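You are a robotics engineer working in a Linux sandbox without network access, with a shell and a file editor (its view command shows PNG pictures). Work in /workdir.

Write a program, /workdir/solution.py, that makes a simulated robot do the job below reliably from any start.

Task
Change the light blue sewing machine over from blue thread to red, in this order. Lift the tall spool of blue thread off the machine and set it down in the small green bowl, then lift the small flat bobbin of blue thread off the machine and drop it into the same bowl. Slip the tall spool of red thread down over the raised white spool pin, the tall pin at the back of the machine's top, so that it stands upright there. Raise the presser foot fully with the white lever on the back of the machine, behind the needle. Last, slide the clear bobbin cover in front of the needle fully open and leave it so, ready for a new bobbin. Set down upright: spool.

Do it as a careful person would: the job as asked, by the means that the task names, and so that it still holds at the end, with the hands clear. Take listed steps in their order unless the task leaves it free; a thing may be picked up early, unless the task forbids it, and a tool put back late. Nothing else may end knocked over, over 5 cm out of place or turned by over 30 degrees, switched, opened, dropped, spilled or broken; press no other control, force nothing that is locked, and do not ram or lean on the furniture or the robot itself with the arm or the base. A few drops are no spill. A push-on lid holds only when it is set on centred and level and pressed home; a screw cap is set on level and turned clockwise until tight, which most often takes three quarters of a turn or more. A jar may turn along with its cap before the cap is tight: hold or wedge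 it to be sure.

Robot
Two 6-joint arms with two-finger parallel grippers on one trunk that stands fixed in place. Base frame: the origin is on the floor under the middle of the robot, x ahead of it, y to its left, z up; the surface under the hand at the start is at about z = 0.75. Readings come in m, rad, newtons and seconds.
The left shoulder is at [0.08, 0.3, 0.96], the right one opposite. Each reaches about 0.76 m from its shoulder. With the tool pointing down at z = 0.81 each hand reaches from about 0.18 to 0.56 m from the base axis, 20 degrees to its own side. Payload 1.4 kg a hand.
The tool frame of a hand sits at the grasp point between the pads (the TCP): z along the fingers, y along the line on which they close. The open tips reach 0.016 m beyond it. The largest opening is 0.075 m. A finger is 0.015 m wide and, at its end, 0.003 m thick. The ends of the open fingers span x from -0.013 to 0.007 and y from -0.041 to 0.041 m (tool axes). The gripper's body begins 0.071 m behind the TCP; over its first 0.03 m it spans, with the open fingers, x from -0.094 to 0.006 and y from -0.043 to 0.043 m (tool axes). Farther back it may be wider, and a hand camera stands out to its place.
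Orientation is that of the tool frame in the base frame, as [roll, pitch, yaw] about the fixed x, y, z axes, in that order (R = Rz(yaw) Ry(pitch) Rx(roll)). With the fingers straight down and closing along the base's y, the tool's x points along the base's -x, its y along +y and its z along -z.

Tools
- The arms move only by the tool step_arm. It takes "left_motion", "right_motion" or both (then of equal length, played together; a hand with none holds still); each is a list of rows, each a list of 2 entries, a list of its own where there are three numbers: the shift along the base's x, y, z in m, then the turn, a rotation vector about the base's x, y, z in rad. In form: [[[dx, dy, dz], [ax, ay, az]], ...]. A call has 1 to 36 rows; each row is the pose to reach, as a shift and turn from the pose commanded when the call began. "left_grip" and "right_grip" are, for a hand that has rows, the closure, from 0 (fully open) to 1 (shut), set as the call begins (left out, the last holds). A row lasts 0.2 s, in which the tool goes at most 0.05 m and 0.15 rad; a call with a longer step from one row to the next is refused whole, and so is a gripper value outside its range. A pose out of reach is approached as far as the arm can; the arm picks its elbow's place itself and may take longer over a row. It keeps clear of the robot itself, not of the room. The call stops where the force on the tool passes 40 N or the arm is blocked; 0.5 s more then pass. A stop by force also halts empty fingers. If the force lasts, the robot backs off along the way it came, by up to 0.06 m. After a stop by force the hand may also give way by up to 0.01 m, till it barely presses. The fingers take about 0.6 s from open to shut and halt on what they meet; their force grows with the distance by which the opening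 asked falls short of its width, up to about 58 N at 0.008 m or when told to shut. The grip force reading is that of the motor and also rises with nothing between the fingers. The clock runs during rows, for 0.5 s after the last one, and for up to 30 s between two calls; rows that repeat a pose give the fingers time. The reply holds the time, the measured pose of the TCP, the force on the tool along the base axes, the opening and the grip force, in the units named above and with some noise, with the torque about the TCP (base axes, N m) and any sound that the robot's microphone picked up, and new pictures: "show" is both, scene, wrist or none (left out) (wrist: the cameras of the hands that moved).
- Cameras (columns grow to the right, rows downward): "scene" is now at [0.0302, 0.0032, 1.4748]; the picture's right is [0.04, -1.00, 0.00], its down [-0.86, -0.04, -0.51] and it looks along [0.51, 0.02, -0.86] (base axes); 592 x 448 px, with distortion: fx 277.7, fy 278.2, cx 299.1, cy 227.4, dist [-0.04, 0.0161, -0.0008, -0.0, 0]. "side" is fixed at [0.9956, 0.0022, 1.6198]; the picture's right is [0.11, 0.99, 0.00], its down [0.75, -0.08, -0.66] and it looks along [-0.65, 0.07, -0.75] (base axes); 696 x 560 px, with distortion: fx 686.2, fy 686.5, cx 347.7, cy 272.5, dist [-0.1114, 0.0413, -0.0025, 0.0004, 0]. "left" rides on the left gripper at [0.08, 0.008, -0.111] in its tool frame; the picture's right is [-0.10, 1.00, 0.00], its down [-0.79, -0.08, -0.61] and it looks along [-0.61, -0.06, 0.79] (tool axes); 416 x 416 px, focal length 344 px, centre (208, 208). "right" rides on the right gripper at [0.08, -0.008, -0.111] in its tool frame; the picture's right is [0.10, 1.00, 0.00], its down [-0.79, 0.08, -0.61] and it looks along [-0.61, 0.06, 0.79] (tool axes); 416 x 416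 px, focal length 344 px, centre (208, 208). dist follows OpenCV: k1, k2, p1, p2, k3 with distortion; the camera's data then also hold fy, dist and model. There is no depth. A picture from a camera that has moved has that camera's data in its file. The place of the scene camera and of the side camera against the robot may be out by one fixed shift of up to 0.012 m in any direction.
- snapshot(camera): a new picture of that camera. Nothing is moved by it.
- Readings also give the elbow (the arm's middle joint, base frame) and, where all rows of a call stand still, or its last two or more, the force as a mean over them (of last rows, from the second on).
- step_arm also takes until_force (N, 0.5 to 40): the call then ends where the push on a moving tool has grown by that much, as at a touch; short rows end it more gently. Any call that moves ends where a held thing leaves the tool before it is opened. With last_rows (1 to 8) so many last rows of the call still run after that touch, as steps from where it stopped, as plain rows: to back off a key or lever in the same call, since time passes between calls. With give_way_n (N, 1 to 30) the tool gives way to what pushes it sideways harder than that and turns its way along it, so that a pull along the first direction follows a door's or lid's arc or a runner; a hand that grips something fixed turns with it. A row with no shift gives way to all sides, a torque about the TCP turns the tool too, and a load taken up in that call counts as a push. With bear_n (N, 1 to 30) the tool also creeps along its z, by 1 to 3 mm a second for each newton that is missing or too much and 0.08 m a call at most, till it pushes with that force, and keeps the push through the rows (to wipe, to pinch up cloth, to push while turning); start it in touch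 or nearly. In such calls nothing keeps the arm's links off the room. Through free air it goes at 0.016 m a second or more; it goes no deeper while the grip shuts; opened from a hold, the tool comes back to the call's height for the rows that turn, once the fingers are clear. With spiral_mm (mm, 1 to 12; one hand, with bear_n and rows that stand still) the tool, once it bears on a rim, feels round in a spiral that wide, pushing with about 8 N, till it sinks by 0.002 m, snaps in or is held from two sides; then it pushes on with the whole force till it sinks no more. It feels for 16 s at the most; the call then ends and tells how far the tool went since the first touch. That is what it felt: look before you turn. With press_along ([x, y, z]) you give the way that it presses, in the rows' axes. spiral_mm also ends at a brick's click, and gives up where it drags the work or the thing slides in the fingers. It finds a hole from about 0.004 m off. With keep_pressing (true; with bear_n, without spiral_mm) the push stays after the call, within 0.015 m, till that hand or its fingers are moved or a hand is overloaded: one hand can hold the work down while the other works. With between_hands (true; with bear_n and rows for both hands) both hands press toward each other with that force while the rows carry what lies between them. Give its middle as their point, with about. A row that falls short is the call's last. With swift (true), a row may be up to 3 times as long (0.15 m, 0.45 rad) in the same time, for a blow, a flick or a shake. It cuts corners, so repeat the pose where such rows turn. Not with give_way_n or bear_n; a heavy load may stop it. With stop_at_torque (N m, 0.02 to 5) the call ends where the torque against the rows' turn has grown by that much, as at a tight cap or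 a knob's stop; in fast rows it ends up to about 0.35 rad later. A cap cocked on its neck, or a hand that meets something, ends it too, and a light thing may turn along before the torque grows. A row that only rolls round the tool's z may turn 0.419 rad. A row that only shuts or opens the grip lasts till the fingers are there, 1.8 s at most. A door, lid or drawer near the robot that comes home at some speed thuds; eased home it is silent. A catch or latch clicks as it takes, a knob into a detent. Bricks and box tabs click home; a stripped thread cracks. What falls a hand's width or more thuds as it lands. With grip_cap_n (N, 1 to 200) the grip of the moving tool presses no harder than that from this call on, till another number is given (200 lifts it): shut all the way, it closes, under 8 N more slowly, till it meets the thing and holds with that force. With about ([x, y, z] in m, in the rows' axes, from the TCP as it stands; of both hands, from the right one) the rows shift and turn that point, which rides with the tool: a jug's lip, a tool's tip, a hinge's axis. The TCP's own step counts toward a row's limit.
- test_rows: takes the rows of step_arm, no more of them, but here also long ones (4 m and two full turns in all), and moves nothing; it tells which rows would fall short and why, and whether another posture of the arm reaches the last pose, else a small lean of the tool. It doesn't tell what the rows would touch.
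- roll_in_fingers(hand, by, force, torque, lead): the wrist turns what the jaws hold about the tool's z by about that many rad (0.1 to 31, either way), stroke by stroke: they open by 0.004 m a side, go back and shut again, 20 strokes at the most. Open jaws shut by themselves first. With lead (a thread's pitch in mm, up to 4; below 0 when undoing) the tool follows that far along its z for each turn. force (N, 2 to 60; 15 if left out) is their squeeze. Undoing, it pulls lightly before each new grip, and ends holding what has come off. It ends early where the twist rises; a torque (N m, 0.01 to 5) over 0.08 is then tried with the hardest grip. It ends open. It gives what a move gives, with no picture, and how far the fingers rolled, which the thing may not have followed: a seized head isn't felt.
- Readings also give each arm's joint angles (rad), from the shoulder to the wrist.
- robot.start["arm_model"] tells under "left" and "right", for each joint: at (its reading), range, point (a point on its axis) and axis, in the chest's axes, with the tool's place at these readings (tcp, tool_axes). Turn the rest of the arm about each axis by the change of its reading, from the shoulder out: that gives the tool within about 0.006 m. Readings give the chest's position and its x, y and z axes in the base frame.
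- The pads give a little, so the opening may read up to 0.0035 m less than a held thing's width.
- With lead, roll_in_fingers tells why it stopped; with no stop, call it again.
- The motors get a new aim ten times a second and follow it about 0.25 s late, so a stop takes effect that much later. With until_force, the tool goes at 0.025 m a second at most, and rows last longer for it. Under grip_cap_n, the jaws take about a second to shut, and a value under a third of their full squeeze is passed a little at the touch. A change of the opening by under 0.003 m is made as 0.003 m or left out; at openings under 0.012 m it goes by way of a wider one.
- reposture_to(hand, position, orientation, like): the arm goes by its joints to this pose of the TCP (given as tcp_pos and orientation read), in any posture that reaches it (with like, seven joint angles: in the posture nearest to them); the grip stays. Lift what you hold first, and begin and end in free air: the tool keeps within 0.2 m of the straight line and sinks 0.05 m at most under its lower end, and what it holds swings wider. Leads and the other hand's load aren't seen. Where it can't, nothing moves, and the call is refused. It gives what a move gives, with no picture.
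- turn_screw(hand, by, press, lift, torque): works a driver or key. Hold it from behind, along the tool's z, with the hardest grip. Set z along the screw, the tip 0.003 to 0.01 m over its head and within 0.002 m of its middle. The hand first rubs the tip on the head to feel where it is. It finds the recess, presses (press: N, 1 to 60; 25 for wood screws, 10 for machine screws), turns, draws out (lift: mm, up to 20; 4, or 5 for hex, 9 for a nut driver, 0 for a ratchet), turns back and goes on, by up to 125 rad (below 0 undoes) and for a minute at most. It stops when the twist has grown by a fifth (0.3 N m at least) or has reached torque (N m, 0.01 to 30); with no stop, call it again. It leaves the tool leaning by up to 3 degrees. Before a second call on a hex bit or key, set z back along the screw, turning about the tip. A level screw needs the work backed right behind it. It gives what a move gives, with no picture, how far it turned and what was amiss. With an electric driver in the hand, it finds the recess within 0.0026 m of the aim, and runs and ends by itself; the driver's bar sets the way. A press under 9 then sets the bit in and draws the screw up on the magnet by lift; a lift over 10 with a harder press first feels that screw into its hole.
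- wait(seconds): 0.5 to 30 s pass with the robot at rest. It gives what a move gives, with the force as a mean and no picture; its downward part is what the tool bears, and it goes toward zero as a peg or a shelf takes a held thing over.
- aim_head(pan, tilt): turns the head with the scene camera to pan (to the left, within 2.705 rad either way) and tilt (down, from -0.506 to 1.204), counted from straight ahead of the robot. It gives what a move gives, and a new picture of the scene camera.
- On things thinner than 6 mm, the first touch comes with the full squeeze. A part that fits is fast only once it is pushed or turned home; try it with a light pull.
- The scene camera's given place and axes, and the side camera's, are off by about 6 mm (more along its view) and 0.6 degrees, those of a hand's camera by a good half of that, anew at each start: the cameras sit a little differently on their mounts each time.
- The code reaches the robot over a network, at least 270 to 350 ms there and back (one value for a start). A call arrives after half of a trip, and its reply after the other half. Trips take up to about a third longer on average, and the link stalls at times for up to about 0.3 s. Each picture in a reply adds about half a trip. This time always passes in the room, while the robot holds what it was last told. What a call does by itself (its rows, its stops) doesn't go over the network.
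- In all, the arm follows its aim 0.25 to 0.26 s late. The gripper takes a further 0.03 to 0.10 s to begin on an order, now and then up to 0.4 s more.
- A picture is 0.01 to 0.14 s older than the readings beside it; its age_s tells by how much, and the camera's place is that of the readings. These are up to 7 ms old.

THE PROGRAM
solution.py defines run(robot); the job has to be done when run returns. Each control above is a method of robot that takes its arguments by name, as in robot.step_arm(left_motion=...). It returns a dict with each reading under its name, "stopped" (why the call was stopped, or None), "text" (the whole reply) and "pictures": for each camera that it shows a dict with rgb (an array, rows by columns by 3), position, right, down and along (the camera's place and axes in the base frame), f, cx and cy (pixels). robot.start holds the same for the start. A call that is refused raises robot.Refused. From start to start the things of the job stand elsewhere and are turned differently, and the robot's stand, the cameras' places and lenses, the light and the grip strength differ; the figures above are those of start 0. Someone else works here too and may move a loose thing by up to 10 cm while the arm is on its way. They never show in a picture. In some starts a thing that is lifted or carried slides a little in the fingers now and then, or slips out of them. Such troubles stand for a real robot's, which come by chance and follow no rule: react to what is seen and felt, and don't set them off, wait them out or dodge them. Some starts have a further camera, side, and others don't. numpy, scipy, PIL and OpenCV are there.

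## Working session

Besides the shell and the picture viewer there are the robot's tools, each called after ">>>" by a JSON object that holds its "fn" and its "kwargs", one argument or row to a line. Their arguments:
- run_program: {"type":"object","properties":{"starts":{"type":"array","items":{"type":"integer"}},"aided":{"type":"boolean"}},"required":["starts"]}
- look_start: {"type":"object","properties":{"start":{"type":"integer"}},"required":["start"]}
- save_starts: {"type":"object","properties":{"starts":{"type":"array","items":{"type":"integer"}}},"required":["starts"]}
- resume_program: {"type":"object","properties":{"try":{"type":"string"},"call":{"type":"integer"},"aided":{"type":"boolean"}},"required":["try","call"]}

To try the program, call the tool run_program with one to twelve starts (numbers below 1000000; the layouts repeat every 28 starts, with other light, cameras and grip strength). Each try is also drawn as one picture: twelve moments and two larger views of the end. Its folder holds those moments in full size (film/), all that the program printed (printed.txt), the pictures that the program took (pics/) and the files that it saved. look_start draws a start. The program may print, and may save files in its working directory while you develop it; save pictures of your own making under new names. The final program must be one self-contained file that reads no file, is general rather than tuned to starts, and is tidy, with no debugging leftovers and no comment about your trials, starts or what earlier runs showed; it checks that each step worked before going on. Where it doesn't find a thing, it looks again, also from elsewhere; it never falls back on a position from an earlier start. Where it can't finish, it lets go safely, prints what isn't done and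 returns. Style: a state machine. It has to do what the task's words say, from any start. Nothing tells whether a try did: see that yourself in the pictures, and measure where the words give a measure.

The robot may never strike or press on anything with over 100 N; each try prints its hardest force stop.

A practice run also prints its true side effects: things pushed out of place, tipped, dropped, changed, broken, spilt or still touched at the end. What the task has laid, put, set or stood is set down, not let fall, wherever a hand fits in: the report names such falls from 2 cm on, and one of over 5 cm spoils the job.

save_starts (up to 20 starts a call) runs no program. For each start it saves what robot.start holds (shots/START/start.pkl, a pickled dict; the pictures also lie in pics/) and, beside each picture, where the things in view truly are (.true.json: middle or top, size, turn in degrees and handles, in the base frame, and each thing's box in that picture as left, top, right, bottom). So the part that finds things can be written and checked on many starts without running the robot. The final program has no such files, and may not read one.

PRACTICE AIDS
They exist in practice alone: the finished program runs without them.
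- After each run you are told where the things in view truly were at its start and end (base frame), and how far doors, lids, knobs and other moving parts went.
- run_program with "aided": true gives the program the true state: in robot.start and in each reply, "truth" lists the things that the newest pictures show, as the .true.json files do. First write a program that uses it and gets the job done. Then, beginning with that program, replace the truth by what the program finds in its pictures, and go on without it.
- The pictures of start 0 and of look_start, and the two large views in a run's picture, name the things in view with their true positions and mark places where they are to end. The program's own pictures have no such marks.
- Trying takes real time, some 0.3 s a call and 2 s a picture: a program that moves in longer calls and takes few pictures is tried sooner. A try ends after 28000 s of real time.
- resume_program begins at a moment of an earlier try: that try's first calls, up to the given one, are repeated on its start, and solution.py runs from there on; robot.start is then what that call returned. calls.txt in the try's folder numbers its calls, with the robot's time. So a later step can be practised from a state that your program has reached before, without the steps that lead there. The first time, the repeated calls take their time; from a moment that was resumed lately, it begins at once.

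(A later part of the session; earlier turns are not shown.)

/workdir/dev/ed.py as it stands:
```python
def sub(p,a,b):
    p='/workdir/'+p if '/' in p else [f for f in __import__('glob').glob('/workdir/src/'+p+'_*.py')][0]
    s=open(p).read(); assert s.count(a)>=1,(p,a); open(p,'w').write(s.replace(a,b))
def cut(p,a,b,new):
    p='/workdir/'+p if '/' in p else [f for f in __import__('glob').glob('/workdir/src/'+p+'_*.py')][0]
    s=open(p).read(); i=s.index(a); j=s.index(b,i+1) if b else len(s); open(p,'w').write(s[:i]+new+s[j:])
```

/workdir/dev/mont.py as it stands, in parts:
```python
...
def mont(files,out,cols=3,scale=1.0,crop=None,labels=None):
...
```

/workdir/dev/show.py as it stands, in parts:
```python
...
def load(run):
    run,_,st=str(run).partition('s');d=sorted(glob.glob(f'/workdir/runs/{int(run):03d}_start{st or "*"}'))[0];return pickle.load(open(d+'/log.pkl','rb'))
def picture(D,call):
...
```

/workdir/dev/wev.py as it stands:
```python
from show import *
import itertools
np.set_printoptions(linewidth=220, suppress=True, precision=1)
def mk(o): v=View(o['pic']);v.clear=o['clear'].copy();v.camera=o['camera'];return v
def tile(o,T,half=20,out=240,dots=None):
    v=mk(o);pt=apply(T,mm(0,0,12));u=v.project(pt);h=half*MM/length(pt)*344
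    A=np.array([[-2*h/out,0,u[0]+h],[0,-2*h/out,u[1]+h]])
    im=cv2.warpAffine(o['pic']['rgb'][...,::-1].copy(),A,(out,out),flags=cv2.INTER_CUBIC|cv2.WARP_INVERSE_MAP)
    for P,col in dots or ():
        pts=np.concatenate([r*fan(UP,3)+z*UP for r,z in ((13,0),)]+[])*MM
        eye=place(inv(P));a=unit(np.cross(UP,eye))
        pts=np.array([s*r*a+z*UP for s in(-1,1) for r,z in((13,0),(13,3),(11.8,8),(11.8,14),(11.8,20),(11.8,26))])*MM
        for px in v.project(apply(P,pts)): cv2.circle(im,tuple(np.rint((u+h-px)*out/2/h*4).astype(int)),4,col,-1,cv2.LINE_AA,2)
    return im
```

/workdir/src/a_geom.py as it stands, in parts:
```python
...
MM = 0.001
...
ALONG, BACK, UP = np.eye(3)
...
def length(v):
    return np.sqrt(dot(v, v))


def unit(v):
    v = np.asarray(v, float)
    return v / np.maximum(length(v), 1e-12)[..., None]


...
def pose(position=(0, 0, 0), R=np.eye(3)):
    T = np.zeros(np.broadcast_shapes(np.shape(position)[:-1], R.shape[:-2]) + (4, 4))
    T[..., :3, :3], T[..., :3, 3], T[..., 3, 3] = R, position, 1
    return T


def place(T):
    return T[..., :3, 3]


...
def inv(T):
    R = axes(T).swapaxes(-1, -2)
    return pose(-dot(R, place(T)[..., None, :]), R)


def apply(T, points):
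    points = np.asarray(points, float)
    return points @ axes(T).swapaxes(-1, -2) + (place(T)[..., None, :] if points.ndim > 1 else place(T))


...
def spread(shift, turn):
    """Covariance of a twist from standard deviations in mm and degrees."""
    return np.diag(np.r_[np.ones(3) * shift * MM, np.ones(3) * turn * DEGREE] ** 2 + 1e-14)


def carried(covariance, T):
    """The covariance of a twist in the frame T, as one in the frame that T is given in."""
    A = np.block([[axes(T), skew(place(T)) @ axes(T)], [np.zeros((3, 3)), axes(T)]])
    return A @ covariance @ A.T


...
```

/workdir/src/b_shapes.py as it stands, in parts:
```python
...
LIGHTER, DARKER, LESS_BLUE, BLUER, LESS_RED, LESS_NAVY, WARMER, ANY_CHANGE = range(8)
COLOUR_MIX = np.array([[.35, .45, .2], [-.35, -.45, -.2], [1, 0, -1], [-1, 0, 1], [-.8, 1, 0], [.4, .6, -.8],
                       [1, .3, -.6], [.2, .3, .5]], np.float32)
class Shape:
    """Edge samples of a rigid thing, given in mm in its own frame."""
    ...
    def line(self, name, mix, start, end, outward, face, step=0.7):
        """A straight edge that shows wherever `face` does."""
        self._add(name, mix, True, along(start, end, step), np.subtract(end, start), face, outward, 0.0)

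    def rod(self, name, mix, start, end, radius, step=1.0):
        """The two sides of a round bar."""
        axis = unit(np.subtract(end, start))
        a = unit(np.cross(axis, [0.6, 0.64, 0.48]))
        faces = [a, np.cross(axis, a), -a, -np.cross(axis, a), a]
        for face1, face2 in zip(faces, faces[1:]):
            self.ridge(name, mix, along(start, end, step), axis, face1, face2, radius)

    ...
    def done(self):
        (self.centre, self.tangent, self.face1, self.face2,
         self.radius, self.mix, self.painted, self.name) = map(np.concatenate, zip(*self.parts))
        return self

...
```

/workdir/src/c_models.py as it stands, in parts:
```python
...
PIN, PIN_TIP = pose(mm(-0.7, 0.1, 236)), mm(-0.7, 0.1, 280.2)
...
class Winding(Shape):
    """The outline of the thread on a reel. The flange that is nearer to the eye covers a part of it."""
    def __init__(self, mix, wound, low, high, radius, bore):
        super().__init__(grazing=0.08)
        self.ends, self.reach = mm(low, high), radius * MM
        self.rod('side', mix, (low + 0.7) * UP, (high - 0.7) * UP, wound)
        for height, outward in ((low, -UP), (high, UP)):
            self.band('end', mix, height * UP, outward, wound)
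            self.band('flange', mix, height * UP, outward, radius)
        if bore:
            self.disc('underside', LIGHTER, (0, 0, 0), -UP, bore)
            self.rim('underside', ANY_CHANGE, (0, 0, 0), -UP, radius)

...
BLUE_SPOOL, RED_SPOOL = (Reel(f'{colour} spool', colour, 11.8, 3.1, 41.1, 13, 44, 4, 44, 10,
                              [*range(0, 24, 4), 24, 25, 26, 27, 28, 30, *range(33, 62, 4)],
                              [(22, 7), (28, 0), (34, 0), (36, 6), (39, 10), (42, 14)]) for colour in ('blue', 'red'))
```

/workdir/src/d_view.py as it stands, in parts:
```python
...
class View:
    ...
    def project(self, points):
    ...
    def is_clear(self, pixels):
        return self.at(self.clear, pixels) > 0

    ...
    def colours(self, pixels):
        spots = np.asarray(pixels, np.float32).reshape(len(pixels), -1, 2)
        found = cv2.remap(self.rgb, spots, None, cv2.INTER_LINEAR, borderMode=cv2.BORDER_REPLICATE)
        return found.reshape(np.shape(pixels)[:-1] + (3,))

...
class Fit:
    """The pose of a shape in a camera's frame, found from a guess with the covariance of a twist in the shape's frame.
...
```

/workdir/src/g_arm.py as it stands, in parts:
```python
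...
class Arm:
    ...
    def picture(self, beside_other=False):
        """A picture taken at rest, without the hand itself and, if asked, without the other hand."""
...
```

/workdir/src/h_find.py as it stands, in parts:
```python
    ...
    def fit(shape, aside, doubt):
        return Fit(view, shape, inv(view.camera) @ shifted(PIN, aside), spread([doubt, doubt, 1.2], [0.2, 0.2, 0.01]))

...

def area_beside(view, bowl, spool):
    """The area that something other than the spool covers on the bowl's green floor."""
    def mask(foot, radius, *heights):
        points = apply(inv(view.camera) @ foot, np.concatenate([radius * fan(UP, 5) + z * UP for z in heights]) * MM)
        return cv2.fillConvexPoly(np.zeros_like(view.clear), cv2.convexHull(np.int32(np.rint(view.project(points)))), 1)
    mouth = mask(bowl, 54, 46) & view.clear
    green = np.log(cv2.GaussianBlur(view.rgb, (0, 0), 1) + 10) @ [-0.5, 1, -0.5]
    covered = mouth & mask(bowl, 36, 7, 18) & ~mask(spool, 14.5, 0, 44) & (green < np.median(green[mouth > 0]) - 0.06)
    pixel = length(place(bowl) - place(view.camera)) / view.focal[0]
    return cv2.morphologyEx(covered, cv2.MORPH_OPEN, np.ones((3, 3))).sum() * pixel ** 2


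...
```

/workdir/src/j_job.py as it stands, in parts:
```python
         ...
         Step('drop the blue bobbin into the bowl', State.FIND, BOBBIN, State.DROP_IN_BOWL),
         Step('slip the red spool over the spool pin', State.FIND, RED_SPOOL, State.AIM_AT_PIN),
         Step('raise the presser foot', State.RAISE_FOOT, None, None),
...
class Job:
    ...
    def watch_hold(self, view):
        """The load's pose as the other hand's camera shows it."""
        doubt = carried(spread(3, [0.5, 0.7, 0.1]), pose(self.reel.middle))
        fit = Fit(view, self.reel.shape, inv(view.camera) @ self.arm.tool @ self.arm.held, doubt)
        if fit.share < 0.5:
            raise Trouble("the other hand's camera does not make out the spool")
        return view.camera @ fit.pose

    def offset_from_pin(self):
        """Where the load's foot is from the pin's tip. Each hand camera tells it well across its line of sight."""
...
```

View /tmp/m.png

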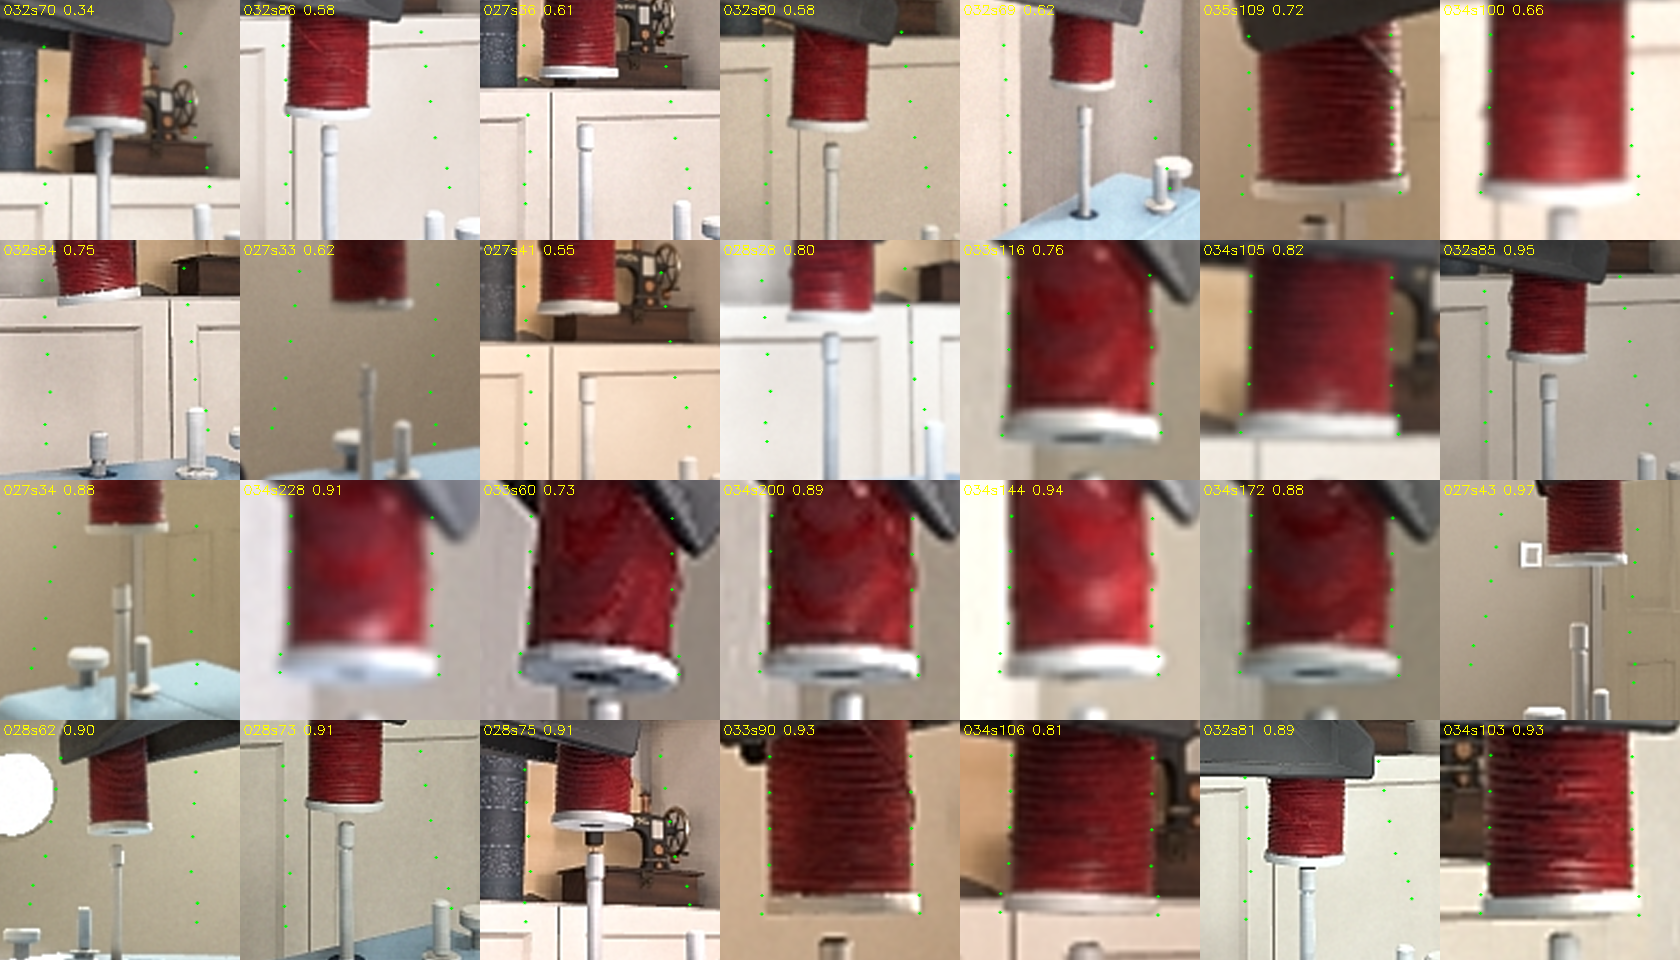

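```bash
cd /workdir/dev && cat > /tmp/t.py <<'E'
from wev import *
S=[]
for d in sorted(glob.glob('/workdir/runs/02[7-8]_*')+glob.glob('/workdir/runs/03[2-5]_*')):
    if not os.path.exists(d+'/log.pkl'): continue
    D=pickle.load(open(d+'/log.pkl','rb'))
    V={v['call']:v for v in D['views']};T=[]
    for c,v in V.items():
        if c-1 in V and V[c-1]['side']!=v['side'] and any(f['call']==c and 'cap' in f['names'] for f in D['fits']):
            own=V[c-1]
            fs=[f for f in D['fits'] if f['call']==c and 'underside' in f['names'] and length(place(f['pose']))<0.16]
            held=own['mount']@fs[-1]['pose'] if fs else own['held']
            T.append(dict(run=os.path.basename(d).replace('_start','s'),call=c,foot=own['tool']@held,
                other=dict(pic=picture(D,c)[1],clear=v['clear'],camera=v['camera'],good=v['good']),
                pin=[t.get('now') for t in D['log'][c]['o'].get('truth',[]) if t['name']=='spool pin' and 'centre' in t]))
    S+=T[-4:]
print(len(S),len({s['run'] for s in S}))
pickle.dump(S,open('/tmp/watch4.pkl','wb'))
E
python < /tmp/t.py; rm /tmp/watch.pkl
cat > /tmp/t.py <<'E'
from wev import *
S=pickle.load(open('/tmp/watch4.pkl','rb'))
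def shape2():
    s=Winding(LESS_RED,11.8,3.1,41.1,13,4)
    s.rod('side',ANY_CHANGE,3.8*UP,40.4*UP,11.8)
    s.rod('edge',ANY_CHANGE,0.3*UP,2.8*UP,13,0.8)
    return s.done()
class W2(Winding):
    def edges(self,eye):
        i,p,o,m=Shape.edges(self,eye);j=Winding.edges(self,eye)[0]
        k=np.isin(i,j)|(self.name[i]=='edge');return i[k],p[k],o[k],m[k]
B=shape2();B.__class__=W2
doubt = carried(spread(3, [0.5, 0.7, 0.1]), pose(RED_SPOOL.middle))
out=[]
for s in S:
    v=mk(s['other']);g=inv(v.camera)@s['foot'];ac=unit(np.cross(UP,PIN_TIP-place(v.camera)))
    fs=[Fit(v,sh,g,doubt) for sh in (RED_SPOOL.shape,B)]
    s['poses']=[f.pose for f in fs];s['sh']=[f.share for f in fs];s['x']=[(place(v.camera@f.pose)-place(s['foot']))@ac*1e3 for f in fs]
for r,g in itertools.groupby(S,lambda s:s['run']):
    g=list(g);x=np.array([s['x'] for s in g]);sh=np.mean([s['sh'] for s in g],0)
    if np.abs(x[:,0]-x[:,1]).max()>0.25 or sh.min()<0.7: print(r,x[:,0],x[:,1]-x[:,0],'%.2f %.2f'%tuple(sh),g[-1]['pin'])
R=sorted([max(g,key=lambda s:abs(s['x'][0]-s['x'][1])) for r,g in itertools.groupby(S,lambda s:s['run'])],key=lambda s:-abs(s['x'][0]-s['x'][1]))[:15]
mont([tile(s['other'],s['poses'][1],out=330,dots=[(s['poses'][0],(255,0,0)),(s['poses'][1],(0,255,0))]) for s in R],'/tmp/m.png',5,1,labels=['%s %.1f'%(s['run'],s['x'][1]-s['x'][0]) for s in R])
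E
time python < /tmp/t.py
```

```text
226 58
027s30 [ 2.  -1.3  2.7  2.6] [0.4 0.2 0.2 0. ] 0.64 0.67 [0.032]
027s33 [-5.2  1.6] [-0.1 -0.8] 0.58 0.69 [0.032]
027s34 [-0.9 -0.7 -0.9  1.1] [-0.   0.   0.5 -1.8] 0.67 0.68 [0.032]
027s36 [5.6 1.9 2.2 5.4] [0.3 0.2 0.2 0.1] 0.94 0.90 [0.032]
027s39 [2.5 2.2 2.3 1.6] [-0.1  0.2  1.   0.2] 0.70 0.72 [0.032]
027s43 [-0.1 -8.6 -6.5  0.1] [ 0.  -0.6  0.1 -0.1] 0.71 0.70 [0.032]
027s47 [7.7 8.6 9.1] [ 0.1 -0.  -0. ] 0.64 0.62 [0.032]
028s28 [0.4 0.2 0.1 0. ] [-0.2 -0.1 -0.1  0.4] 0.91 0.94 [0.032]
028s48 [2.4 2.5 2.2 2.3] [-0.3 -0.1  0.   0. ] 0.99 0.97 [0.032]
028s62 [-1.8 -5.2 -1.8 -2.1] [ 0.1 -0.1 -0.1  0.2] 0.69 0.82 [0.032]
028s67 [ -7.7 -10.9 -12.2  -7.8] [-0.  -0.1 -0.1  0.2] 0.65 0.70 [0.032]
032s70 [3.3 4.8 3.9 4.2] [0.4 0.3 0.5 0.3] 0.56 0.63 [0.032]
032s80 [8.9 6.6 6.9 2.4] [-0.1  0.7  0.2  0.1] 0.63 0.66 [0.032]
032s84 [ 0.  -0.3 -1.3 -0. ] [ 0.8 -0.8 -0.4 -0.7] 0.48 0.49 [-0.0]
032s85 [1.9 1.7 1.7 1.9] [0.4 0.1 0.1 0.1] 0.86 0.88 [0.032]
032s86 [6.5 5.2 5.2 2. ] [0.5 0.3 0.3 0.1] 0.63 0.64 [0.032]
034s100 [1.9 1.7 2.1 3.2] [ 0.3  0.8  0.6 -0.4] 0.74 0.98 [0.032]
034s105 [2.6 2.3 1.8 1.2] [-0.7 -0.6  0.1  0.4] 0.80 0.89 [0.0302]
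034s106 [1.2 1.5 1.6 1.6] [ 0.1 -0.1 -0.5 -0. ] 0.90 0.94 [0.032]
034s228 [-1.8 -1.  -1.7 -1.5] [ 0.  -0.3  0.7  0.3] 0.84 0.88 [0.032]
035s109 [0.8 1.5 1.6 1.7] [ 0.  -1.7 -1.9  0. ] 0.70 0.71 [0.0289]
real	0m22.868s
user	0m21.543s
sys	0m1.470s
```

View /tmp/m.png

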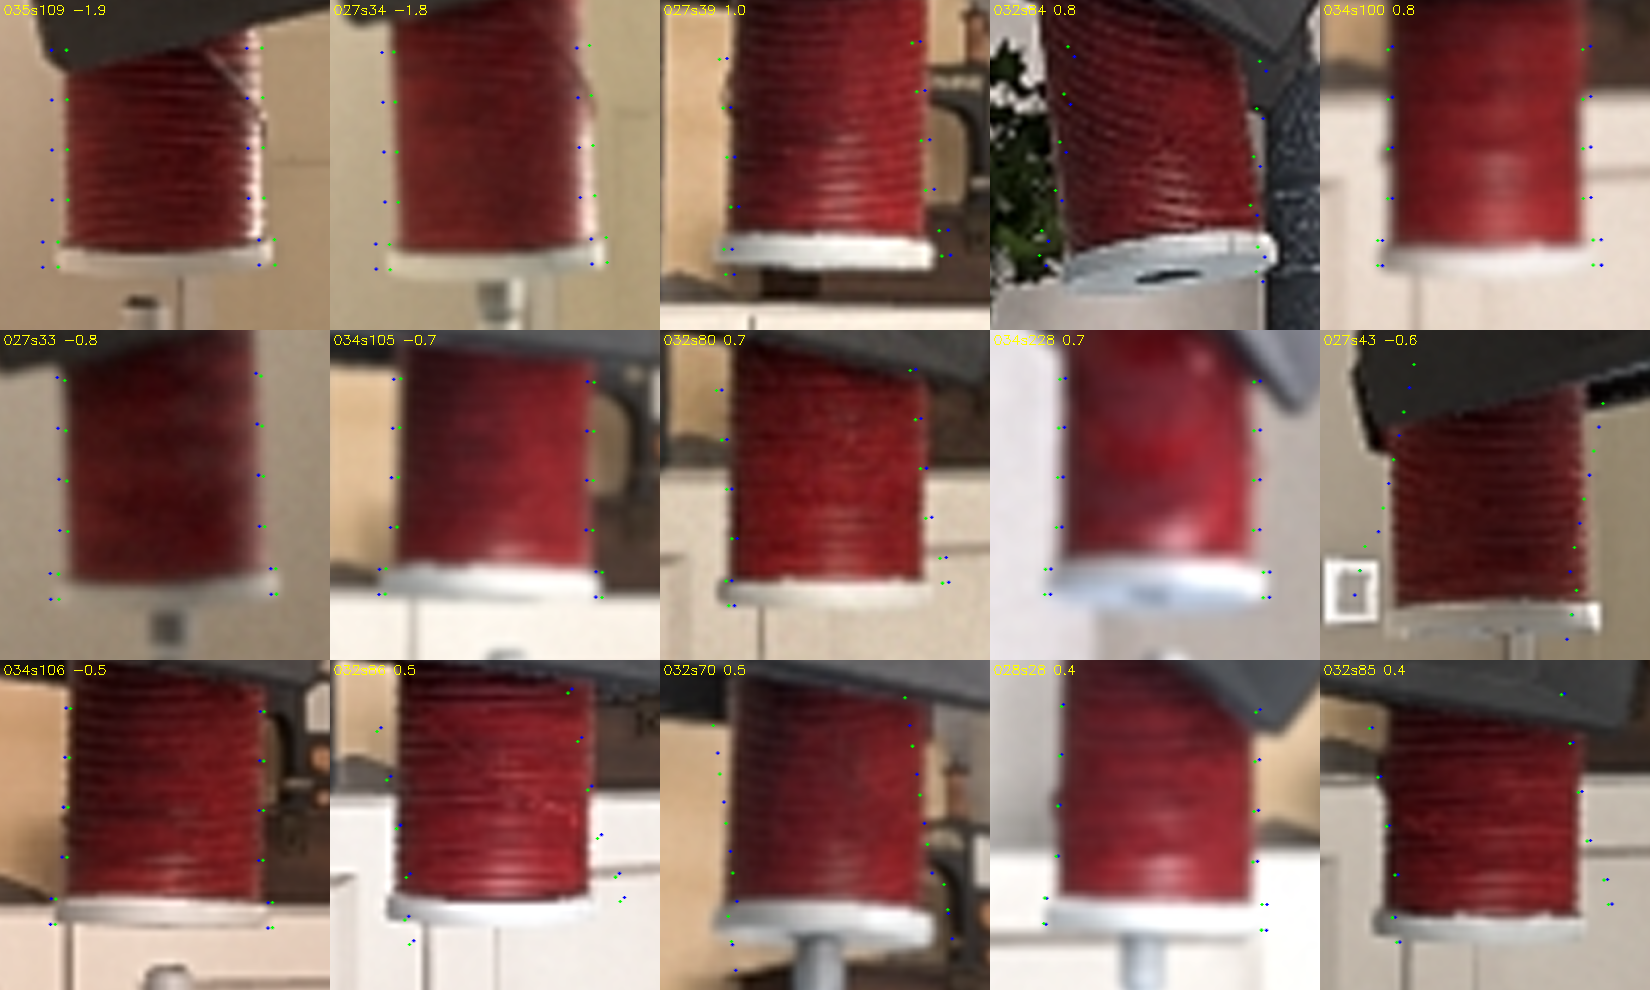

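```bash
cd /workdir/dev && cat > /tmp/t.py <<'E'
from wev import *
S=pickle.load(open('/tmp/watch4.pkl','rb'))
doubt = carried(spread(3, [0.5, 0.7, 0.1]), pose(RED_SPOOL.middle))
wide = carried(spread(3, [4, 4, 0.1]), pose(RED_SPOOL.middle))
X=np.arange(-18,18.01,0.2)
P=[]
for s in S:
    v=mk(s['other']);g=inv(v.camera)@s['foot']
    f=Fit(v,RED_SPOOL.shape,g,doubt if s['run']>'033' else wide)
    T=f.pose;eye=place(inv(T));a=unit(np.cross(UP,eye))
    Z=np.r_[1.5,np.arange(6,24,1.)]
    px=v.project(apply(T,(X[None,:,None]*a+Z[:,None,None]*UP)*MM))
    ok=v.is_clear(px).all(1);ok[:4]=True
    c=v.colours(px)
    P.append(dict(run=s['run'],prof=c[1:][ok[1:]].mean(0),fl=c[0],share=f.share,d=length(eye),img=c[ok]))
pickle.dump(P,open('/tmp/prof.pkl','wb'))
def peak(g,lo,hi):
    k=np.flatnonzero((X>lo)&(X<hi));i=k[g[k].argmax()];return X[i]+0.2*0.5*(g[i-1]-g[i+1])/min(g[i-1]-2*g[i]+g[i+1],-1e-9)
ims=[];labs=[]
for r,g in itertools.groupby(P,lambda s:s['run']):
    g=list(g);w=[]
    for p in g:
        m=cv2.GaussianBlur(p['prof']@COLOUR_MIX[LESS_RED],(0,0),2).ravel();gr=np.gradient(m)
        l,rr=peak(-gr,-16,-8),peak(gr,8,16);w.append((rr-l,(rr+l)/2))
    w=np.array(w);print(r,'width',w[:,0],'c',w[:,1],'d %.0f'%(p['d']*1e3))
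E
time python < /tmp/t.py
```

```text
027s30 width [23.5 23.3 23.6 23.2] c [-0.1 -0.1 -0.1  0.1] d 252
027s33 width [23.1 22.8] c [-0. -0.] d 253
027s34 width [22.7 22.5 22.8 22.1] c [-0.4 -0.5 -0.3 -0.8] d 251
027s36 width [23.5 23.7 23.5 23.4] c [-0.  -0.1 -0.1  0.1] d 253
027s39 width [23.2 23.1 23.4 23.3] c [ 0.2  0.  -0.1 -0.1] d 252
027s41 width [23.2 23.4 23.4] c [0.2 0.  0.1] d 253
027s43 width [23.4 23.5 23.5 23.2] c [0.  0.  0.  0.2] d 253
027s47 width [23.3 23.1 23.3] c [-0.1 -0.2 -0.1] d 251
027s51 width [23.3 23.2 23.5 23.5] c [-0.2 -0.2 -0.2 -0.1] d 253
028s28 width [23.2 23.3 23.6 22.9] c [-0.2 -0.  -0.1 -0.1] d 253
028s48 width [22.9 23.2 23.2 23.6] c [ 0.3  0.1 -0.1 -0. ] d 253
028s58 width [23.3 23.4 23.3 23.4] c [-0. -0. -0. -0.] d 254
028s62 width [23.2 23.6 23.2 23. ] c [-0.   0.1 -0.2  0.3] d 300
028s67 width [23.6 23.7 23.5 23.5] c [-0.  0.  0. -0.] d 252
028s73 width [23.7 23.7 23.9 23.7] c [-0.  -0.  -0.1 -0.1] d 255
028s75 width [23.6 23.7 23.8 23.6] c [-0.1 -0.  -0.  -0.1] d 250
028s79 width [23.6 23.4 23.3 23.3] c [-0.1 -0.2 -0.2 -0. ] d 251
032s55 width [23.3 23.5 22.9 23.6] c [0.3 0.2 0.4 0.1] d 253
032s69 width [23.2 23.4 23.3 23.3] c [ 0.1  0.   0.1 -0.1] d 306
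032s70 width [23.4 23.4 23.4 23.4] c [-0.1 -0.1 -0.   0. ] d 251
032s80 width [23.1 23.2 23.4 23.3] c [-0.1 -0.1 -0.1 -0.1] d 255
032s81 width [23.9 23.7 23.8 23.7] c [-0. -0. -0.  0.] d 252
032s82 width [23.2 23.  23.  23.1] c [-0.  -0.1 -0.1 -0.1] d 254
032s83 width [23.5 22.3 22.9 23.2] c [0.1 0.7 0.4 0. ] d 252
032s84 width [23.2 23.5 24.4 23.6] c [ 0.  -0.1  0.3  0.1] d 250
032s85 width [23.3 23.5 23.4 23.6] c [ 0. -0. -0. -0.] d 254
032s86 width [23.3 23.5 23.4 23.6] c [-0.1 -0.   0.  -0. ] d 252
032s87 width [23.3 23.4 23.5 23.5] c [-0.1 -0.1 -0.1 -0. ] d 253
033s116 width [23.1 23.3 23.1] c [-0.1 -0.1 -0.4] d 358
033s60 width [23.6 23.2 23.6 23.2] c [-0.1  0.  -0.2 -0.1] d 360
033s84 width [23.5 23.5 23.3 23.5] c [-0.1 -0.  -0.1 -0. ] d 253
033s89 width [23.5 23.1 23.1 22.9] c [0.1 0.2 0.2 0.2] d 254
033s90 width [23.7 23.6 23.4] c [-0. -0. -0.] d 253
033s91 width [23.6 23.8 23.4 23.6] c [-0.1 -0.1 -0.   0. ] d 254
033s92 width [23.2 23.2 23.3 23.2] c [-0. -0. -0.  0.] d 256
033s93 width [22.9 23.2 23.  23.4] c [ 0.3 -0.   0.2  0. ] d 255
033s94 width [23.6 23.7 23.3 23.4] c [-0.1 -0.  -0.1  0.1] d 252
033s95 width [23.4 23.3 23.5 23.2] c [-0.  -0.1 -0.  -0. ] d 252
033s96 width [23.6 23.6 23.3 23.6] c [-0.  -0.1 -0.3 -0. ] d 252
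033s98 width [23.5 23.7 23.6 23.7] c [-0.1 -0.2 -0.2 -0. ] d 254
034s100 width [22.8 22.3 22.6 22.4] c [-0.3 -0.7 -0.5  0.6] d 252
034s101 width [23.3 23.4 23.2 23.1] c [-0.1  0.  -0.1 -0.2] d 252
034s102 width [23.4 23.3 23.3 23.3] c [-0.   0.1 -0.1 -0. ] d 251
034s103 width [23.3 23.1 23.4 23.6] c [ 0.1  0.3 -0.1 -0. ] d 253
034s104 width [23.4 23.6 23.5 23.5] c [-0.  -0.  -0.1 -0. ] d 250
034s105 width [22.6 22.6 23.  22.5] c [ 0.5  0.5 -0.2 -0.6] d 250
034s106 width [23.3 23.2 23.  23. ] c [-0.   0.1  0.3  0.1] d 250
034s144 width [23.  23.  23.2 23.2] c [-0.1  0.1 -0.2  0.1] d 357
034s172 width [23.4 23.3 22.7 23.1] c [-0.2 -0.3 -0.5 -0.4] d 358
034s200 width [23.2 23.7 23.6 23.6] c [-0.1 -0.2 -0.1 -0.2] d 358
034s228 width [22.2 22.5 22.1 22.4] c [ 0.1  0.2 -0.6 -0.5] d 358
034s99 width [23.3 23.4 23.4 23.5] c [-0.   0.  -0.1 -0. ] d 254
035s107 width [23.4 23.6 23.4 23.4] c [-0.1 -0.1 -0.2 -0.1] d 252
035s109 width [22.3 22.2 22.1 22. ] c [-0.8  0.9  1.   1.1] d 250
035s110 width [23.6 23.6 23.6 23.5] c [-0.  -0.1 -0.1 -0. ] d 252
035s113 width [23.7 23.5 23.5 23.6] c [-0.1 -0.  -0.1 -0. ] d 252
035s114 width [23.3 23.4 23.3 23.5] c [-0.2 -0.2 -0.2 -0.2] d 302
035s115 width [23.4 23.4 23.4 23.3] c [-0.   0.1  0.   0.1] d 253
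real	0m18.751s
user	0m17.804s
sys	0m1.115s
```

```bash
cd /workdir/dev && cat > /tmp/t.py <<'E'
from wev import *
P=pickle.load(open('/tmp/prof.pkl','rb'));X=np.arange(-18,18.01,0.2)
ims=[];labs=[]
for r in '027s33 027s34 027s43 035s109 034s100 034s105 034s228 032s83 032s82 034s106 033s93 027s39'.split():
    p=[p for p in P if p['run']==r][-1]
    im=np.full((330,543,3),255,np.uint8)
    im[:60]=cv2.resize(np.clip(p['img'][::-1,:,::-1],0,255).astype(np.uint8),(543,60),interpolation=cv2.INTER_NEAREST)
    for x in(-13,-11.8,11.8,13): cv2.line(im,(int((x+18)*15),60),(int((x+18)*15),330),(190,190,190))
    for k,col in enumerate(((0,0,255),(0,160,0),(255,0,0))):
        cv2.polylines(im,[np.int32(np.c_[(X+18)*15,325-p['prof'][:,k]])],False,col,1,cv2.LINE_AA)
    cv2.polylines(im,[np.int32(np.c_[(X+18)*15,325-p['fl'][:,1]])],False,(0,0,0),1,cv2.LINE_AA)
    ims.append(im);labs.append(r)
mont(ims,'/tmp/m.png',3,1,labels=labs)
E
python < /tmp/t.py
```

```text
(no output)
```

View /tmp/m.png

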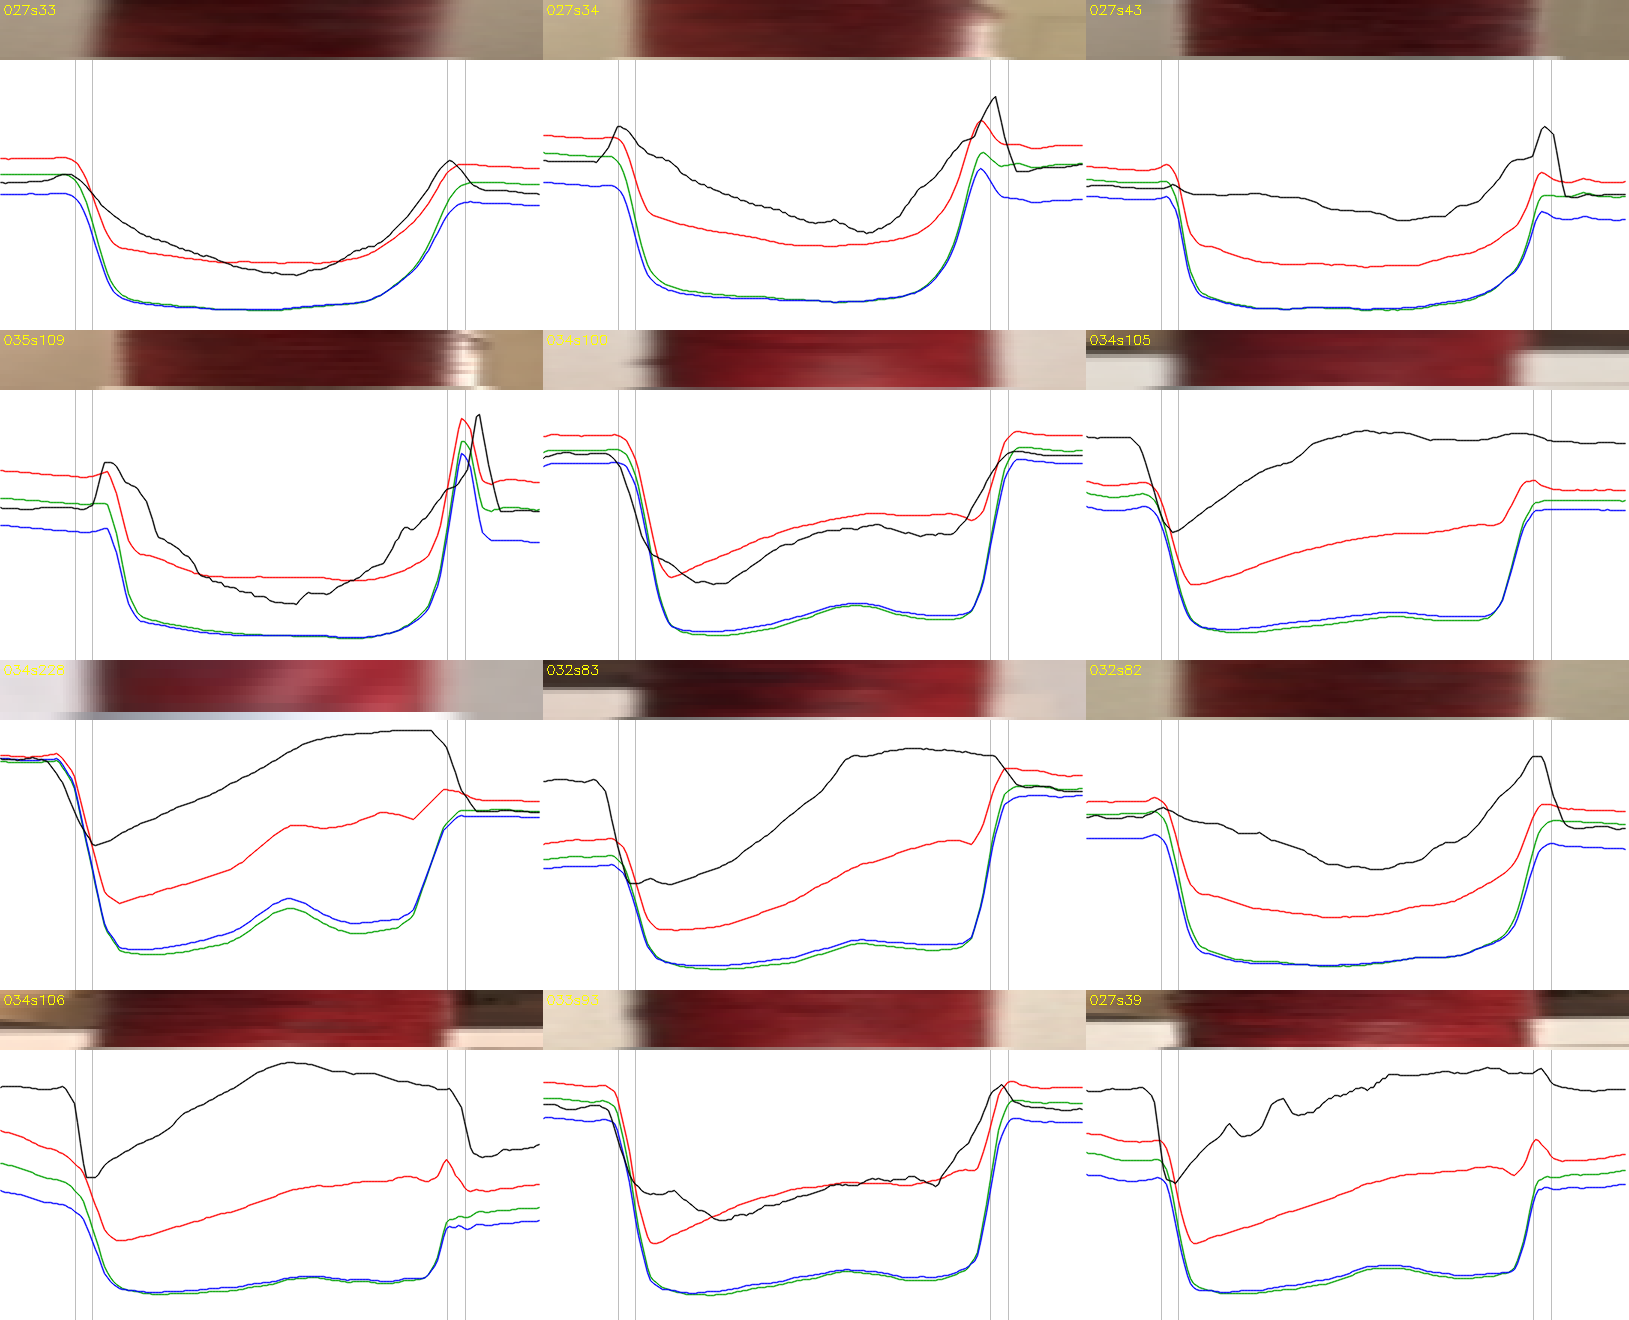

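```bash
cd /workdir/dev && python - <<'E'
from ed import *
sub('h','''def area_beside(''','''def centred(view, foot):
    """A spool's pose, shifted to lie midway between the thread's two sides. A sheen makes its side seem to lie farther in."""
    across = unit(np.cross(UP, apply(inv(foot), place(view.camera))))
    aside, heights = np.arange(0, 16, 0.1), np.arange(6, 20)
    reach, sheen = [], []
    for way in (across, -across):
        pixels = view.project(apply(inv(view.camera) @ foot, (aside[:, None] * way + heights[:, None, None] * UP) * MM))
        colours = cv2.GaussianBlur(view.colours(pixels)[view.is_clear(pixels).all(1) | (heights < 10)].mean(0), (1, 0), 1, None, 4)
        edge = (np.gradient(colours @ COLOUR_MIX[LESS_RED]) * (aside > 8.5)).argmax()
        whiteness = colours[:, 1] / (colours[:, 0] + 10)
        reach.append(aside[edge])
        sheen.append((whiteness[edge - 30:edge - 18].mean() - whiteness.min() + 0.02) ** 2)
    reach += np.clip(23.5 - sum(reach), 0, 2) * np.array(sheen) / sum(sheen)
    return foot @ pose((reach[0] - reach[1]) / 2 * MM * across)


def area_beside(''')
E
cat > /tmp/t.py <<'E'
from wev import *
S=pickle.load(open('/tmp/watch4.pkl','rb'))
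doubt = carried(spread(3, [0.5, 0.7, 0.1]), pose(RED_SPOOL.middle))
wide = carried(spread(3, [4, 4, 0.1]), pose(RED_SPOOL.middle))
X=np.arange(-18,18.01,0.1)
def peak(g,lo,hi):
    k=np.flatnonzero((X>lo)&(X<hi));i=k[g[k].argmax()];return X[i],g[i]
E=[]
for r,G in itertools.groupby(S,lambda s:s['run']):
    rows=[]
    for s in G:
        v=mk(s['other']);g=inv(v.camera)@s['foot']
        f=Fit(v,RED_SPOOL.shape,g,doubt if s['run']>'033' else wide)
        T=v.camera@f.pose;C=centred(v,T);a=unit(np.cross(UP,place(inv(f.pose))))
        c=place(inv(T)@C)@a*1e3
        px=v.project(apply(inv(v.camera)@C,(X[None,:,None]*a+np.array([1,1.5,2])[:,None,None]*UP)*MM))
        fl=v.colours(px).mean(0);gr=length(np.gradient(cv2.GaussianBlur(fl,(1,0),1,None,3),axis=0))*10
        (l,gl),(rr,g2)=peak(gr,-14.3,-12),peak(gr,12,14.3)
        rows.append((c,(l+rr)/2 if min(gl,g2)>22 and 25.5<rr-l<26.8 else np.nan))
    rows=np.array(rows);E+=list(rows)
    if np.abs(rows[:,0]).max()>.35 or np.nan_to_num(np.abs(rows[:,1])).max()>.35: print(r,'shift',rows[:,0],'flange rest',rows[:,1])
E=np.array(E);k=np.isfinite(E[:,1]);print(k.sum(),'before %.2f after %.2f'%(np.sqrt(np.mean(E[k].sum(1)**2)),np.sqrt(np.mean(E[k,1]**2))))
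E
time python < /tmp/t.py
```

```text
027s33 shift [0.1 0.1] flange rest [0.8 nan]
027s34 shift [-0.2 -0.2 -0.1 -0.4] flange rest [-0.2 -0.3 -0.4  0. ]
028s28 shift [-0.3 -0.1 -0.1 -0.3] flange rest [0.4 0.2 nan nan]
028s48 shift [ 0.1 -0.  -0.1 -0. ] flange rest [0.4 0.2 nan nan]
028s58 shift [ 0.  0.  0. -0.] flange rest [nan 0.4 0.4 nan]
028s62 shift [ 0.1  0.1 -0.2  0.4] flange rest [ nan  nan  0.  -0.3]
028s67 shift [-0.1  0.   0.1  0. ] flange rest [nan 0.4 nan nan]
032s55 shift [0.2 0.2 0.1 0.1] flange rest [-0.1 -0.5  0.1  0.1]
032s82 shift [ 0.1 -0.2 -0.  -0.1] flange rest [0.4 nan nan nan]
032s83 shift [ 0.   0.1  0.1 -0.1] flange rest [-0.  -0.   0.4  0. ]
032s85 shift [-0. -0. -0.  0.] flange rest [-0.9 -0.1  nan  nan]
033s116 shift [-0.3 -0.1 -0.6] flange rest [ 0.7  0.3 -0. ]
033s91 shift [-0.1 -0.1 -0.   0.1] flange rest [ 0.1  0.1  nan -0.7]
033s92 shift [-0.  -0.1  0.1  0.1] flange rest [0.7 0.7 0.5 nan]
033s95 shift [0.  0.  0.  0.1] flange rest [nan nan nan 0.7]
033s96 shift [ 0.  -0.1 -0.4 -0.1] flange rest [ nan  nan -0.   0.1]
033s98 shift [-0.1 -0.1 -0.2 -0. ] flange rest [0.4 0.1 0.  nan]
034s100 shift [-0.5 -1.  -0.7  0.2] flange rest [nan nan nan nan]
034s101 shift [-0.1 -0.  -0.2 -0.4] flange rest [0.2 0.2 nan 0.2]
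034s103 shift [ 0.1  0.1 -0.   0. ] flange rest [0.2 0.1 0.5 0.4]
034s105 shift [ 0.3  0.1 -0.3 -1.1] flange rest [-0.   0.4 -0.1  nan]
034s144 shift [-0.3 -0.1 -0.2  0.1] flange rest [0.9 0.9 0.9 nan]
034s172 shift [-0.3 -0.3 -0.8 -0.6] flange rest [0.1 0.  0.6 0.9]
034s200 shift [-0.3 -0.1 -0.1 -0.2] flange rest [0.6 0.  0.2 0.2]
034s228 shift [-0.4 -0.1 -1.  -0.7] flange rest [0.7 0.8 0.6 0.3]
034s99 shift [0.1 0.1 0.  0. ] flange rest [nan 0.5 0.7 nan]
035s109 shift [-0.4  1.2  1.3  1.4] flange rest [0.2 0.2 0.2 0.2]
035s110 shift [-0. -0. -0. -0.] flange rest [nan nan nan 0.5]
035s114 shift [ 0.  -0.  -0.  -0.1] flange rest [nan 0.9 nan 0.8]
035s115 shift [0.  0.1 0.  0.1] flange rest [nan 0.2 0.7 0.7]
143 before 0.39 after 0.34
real	0m19.888s
user	0m18.418s
sys	0m1.355s
```

```bash
cd /workdir/dev && cat > /tmp/t.py <<'E'
from wev import *
S=pickle.load(open('/tmp/watch4.pkl','rb'))
doubt = carried(spread(3, [0.5, 0.7, 0.1]), pose(RED_SPOOL.middle))
wide = carried(spread(3, [4, 4, 0.1]), pose(RED_SPOOL.middle))
for r,G in itertools.groupby(S,lambda s:s['run']):
  for s in list(G)[-2:]:
    v=view=mk(s['other']);g=inv(v.camera)@s['foot']
    f=Fit(v,RED_SPOOL.shape,g,doubt if s['run']>'033' else wide);foot=v.camera@f.pose
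    across = unit(np.cross(UP, apply(inv(foot), place(view.camera))))
    aside, heights = np.arange(0, 16, 0.1), np.arange(6, 20)
    reach, sheen = [], []
    for way in (across, -across):
        pixels = view.project(apply(inv(view.camera) @ foot, (aside[:, None] * way + heights[:, None, None] * UP) * MM))
        colours = cv2.GaussianBlur(view.colours(pixels)[view.is_clear(pixels).all(1) | (heights < 10)].mean(0), (1, 0), 1, None, 4)
        edge = (np.gradient(colours @ COLOUR_MIX[LESS_RED]) * (aside > 8.5)).argmax()
        whiteness = colours[:, 1] / (colours[:, 0] + 10)
        reach.append(aside[edge]);sheen.append([whiteness[edge-k]-whiteness.min() for k in (15,20,25,30,40)])
    if sum(reach)<22.95: print(r,np.array(reach),np.round(np.array(sheen[0])*100),np.round(np.array(sheen[1])*100))
E
time python < /tmp/t.py
```

```text
027s33 [11.3 11.5] [34. 29. 25. 21. 13.] [16. 12.  9.  8.  7.]
027s34 [11.  11.7] [31. 27. 23. 19. 13.] [15. 12. 10.  8.  7.]
027s34 [10.2 11.8] [22. 17. 12.  8.  4.] [12.  8.  5.  4.  3.]
032s55 [11.8 11.1] [3. 1. 0. 0. 0.] [12.  9.  6.  4.  1.]
032s83 [11.8 11.1] [4. 1. 0. 0. 1.] [14. 10.  7.  5.  2.]
033s89 [11.6 11.3] [7. 3. 1. 0. 0.] [11.  6.  4.  2.  0.]
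034s100 [10.8 11.8] [8. 3. 1. 0. 0.] [12.  7.  4.  2.  0.]
034s100 [11.8 10.5] [5. 2. 0. 0. 0.] [11.  7.  4.  3.  1.]
034s105 [11.2 11.7] [5. 2. 1. 0. 0.] [8. 4. 2. 1. 0.]
034s105 [10.6 11.9] [5. 2. 0. 0. 0.] [14.  9.  6.  4.  1.]
034s172 [10.9 11.8] [5. 2. 2. 2. 2.] [18. 12. 10.  9.  7.]
034s228 [10.5 11.6] [5. 2. 0. 0. 3.] [12.  6.  2.  1.  0.]
034s228 [10.7 11.7] [8. 4. 2. 1. 0.] [14.  7.  4.  2.  1.]
035s109 [12.1 10. ] [28. 22. 17. 13.  7.] [16. 12. 10.  9.  7.]
035s109 [12.1  9.9] [28. 20. 15. 11.  5.] [13. 10.  9.  8.  7.]
real	0m10.706s
user	0m10.126s
sys	0m0.685s
```

```bash
cd /workdir/dev && python - <<'E'
from ed import *
cut('h','def centred(','def area_beside(','''def centred(view, foot):
    """A spool's pose, shifted to midway between the thread's two sides. A sheen makes its side seem to lie farther in."""
    across = unit(np.cross(UP, apply(inv(foot), place(view.camera))))
    aside, heights = np.arange(0, 16, 0.1), np.arange(6, 20)
    reach, sheen = np.zeros(2), np.zeros(2)
    for side, way in enumerate((across, -across)):
        pixels = view.project(apply(inv(view.camera) @ foot, (aside[:, None] * way + heights[:, None, None] * UP) * MM))
        rows = view.is_clear(pixels).all(1) | (heights < 10)
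        colours = gaussian_filter1d(view.colours(pixels)[rows].mean(0), 4, axis=0)
        edge = (np.gradient(colours @ COLOUR_MIX[LESS_RED]) * (aside > 8.5)).argmax()
        whiteness = colours[:edge - 19, 1] / (colours[:edge - 19, 0] + 10)
        reach[side], sheen[side] = aside[edge], max(whiteness[-1] - whiteness.min() - 0.12, 0.01)
    reach += np.clip(23.5 - reach.sum(), 0, 2) * sheen / sheen.sum()
    return foot @ pose((reach[0] - reach[1]) / 2 * MM * across)


''')
sub('j','        return view.camera @ fit.pose\n\n    def offset','        return centred(view, view.camera @ fit.pose)\n\n    def offset')
E
head -30 ../src/a_geom.py
```

```text
"""Change a sewing machine over from blue thread to red.

The arms' readings are some degrees off, so each arm is calibrated against the machine itself: a model of the
machine's edges is fitted to the hand camera's pictures. All work is planned in the machine's frame, whose origin lies
on the table under the spool pin, with x toward the handwheel, y toward the machine's back and z up.
The job itself is the state machine at the end of the file.
"""
import itertools
from collections import Counter, namedtuple
from enum import Enum

import cv2
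import numpy as np
from scipy.spatial.transform import Rotation

MM = 0.001
DEGREE = np.pi / 180
ALONG, BACK, UP = np.eye(3)


# ---------------------------------------------------------------- geometry
# A pose is a 4x4 matrix. A twist is (shift, turn) about the origin of its frame. Most helpers also take stacks.

def mm(*values):
    return np.array(values, float) * MM


def length(v):
    return np.sqrt(dot(v, v))
```

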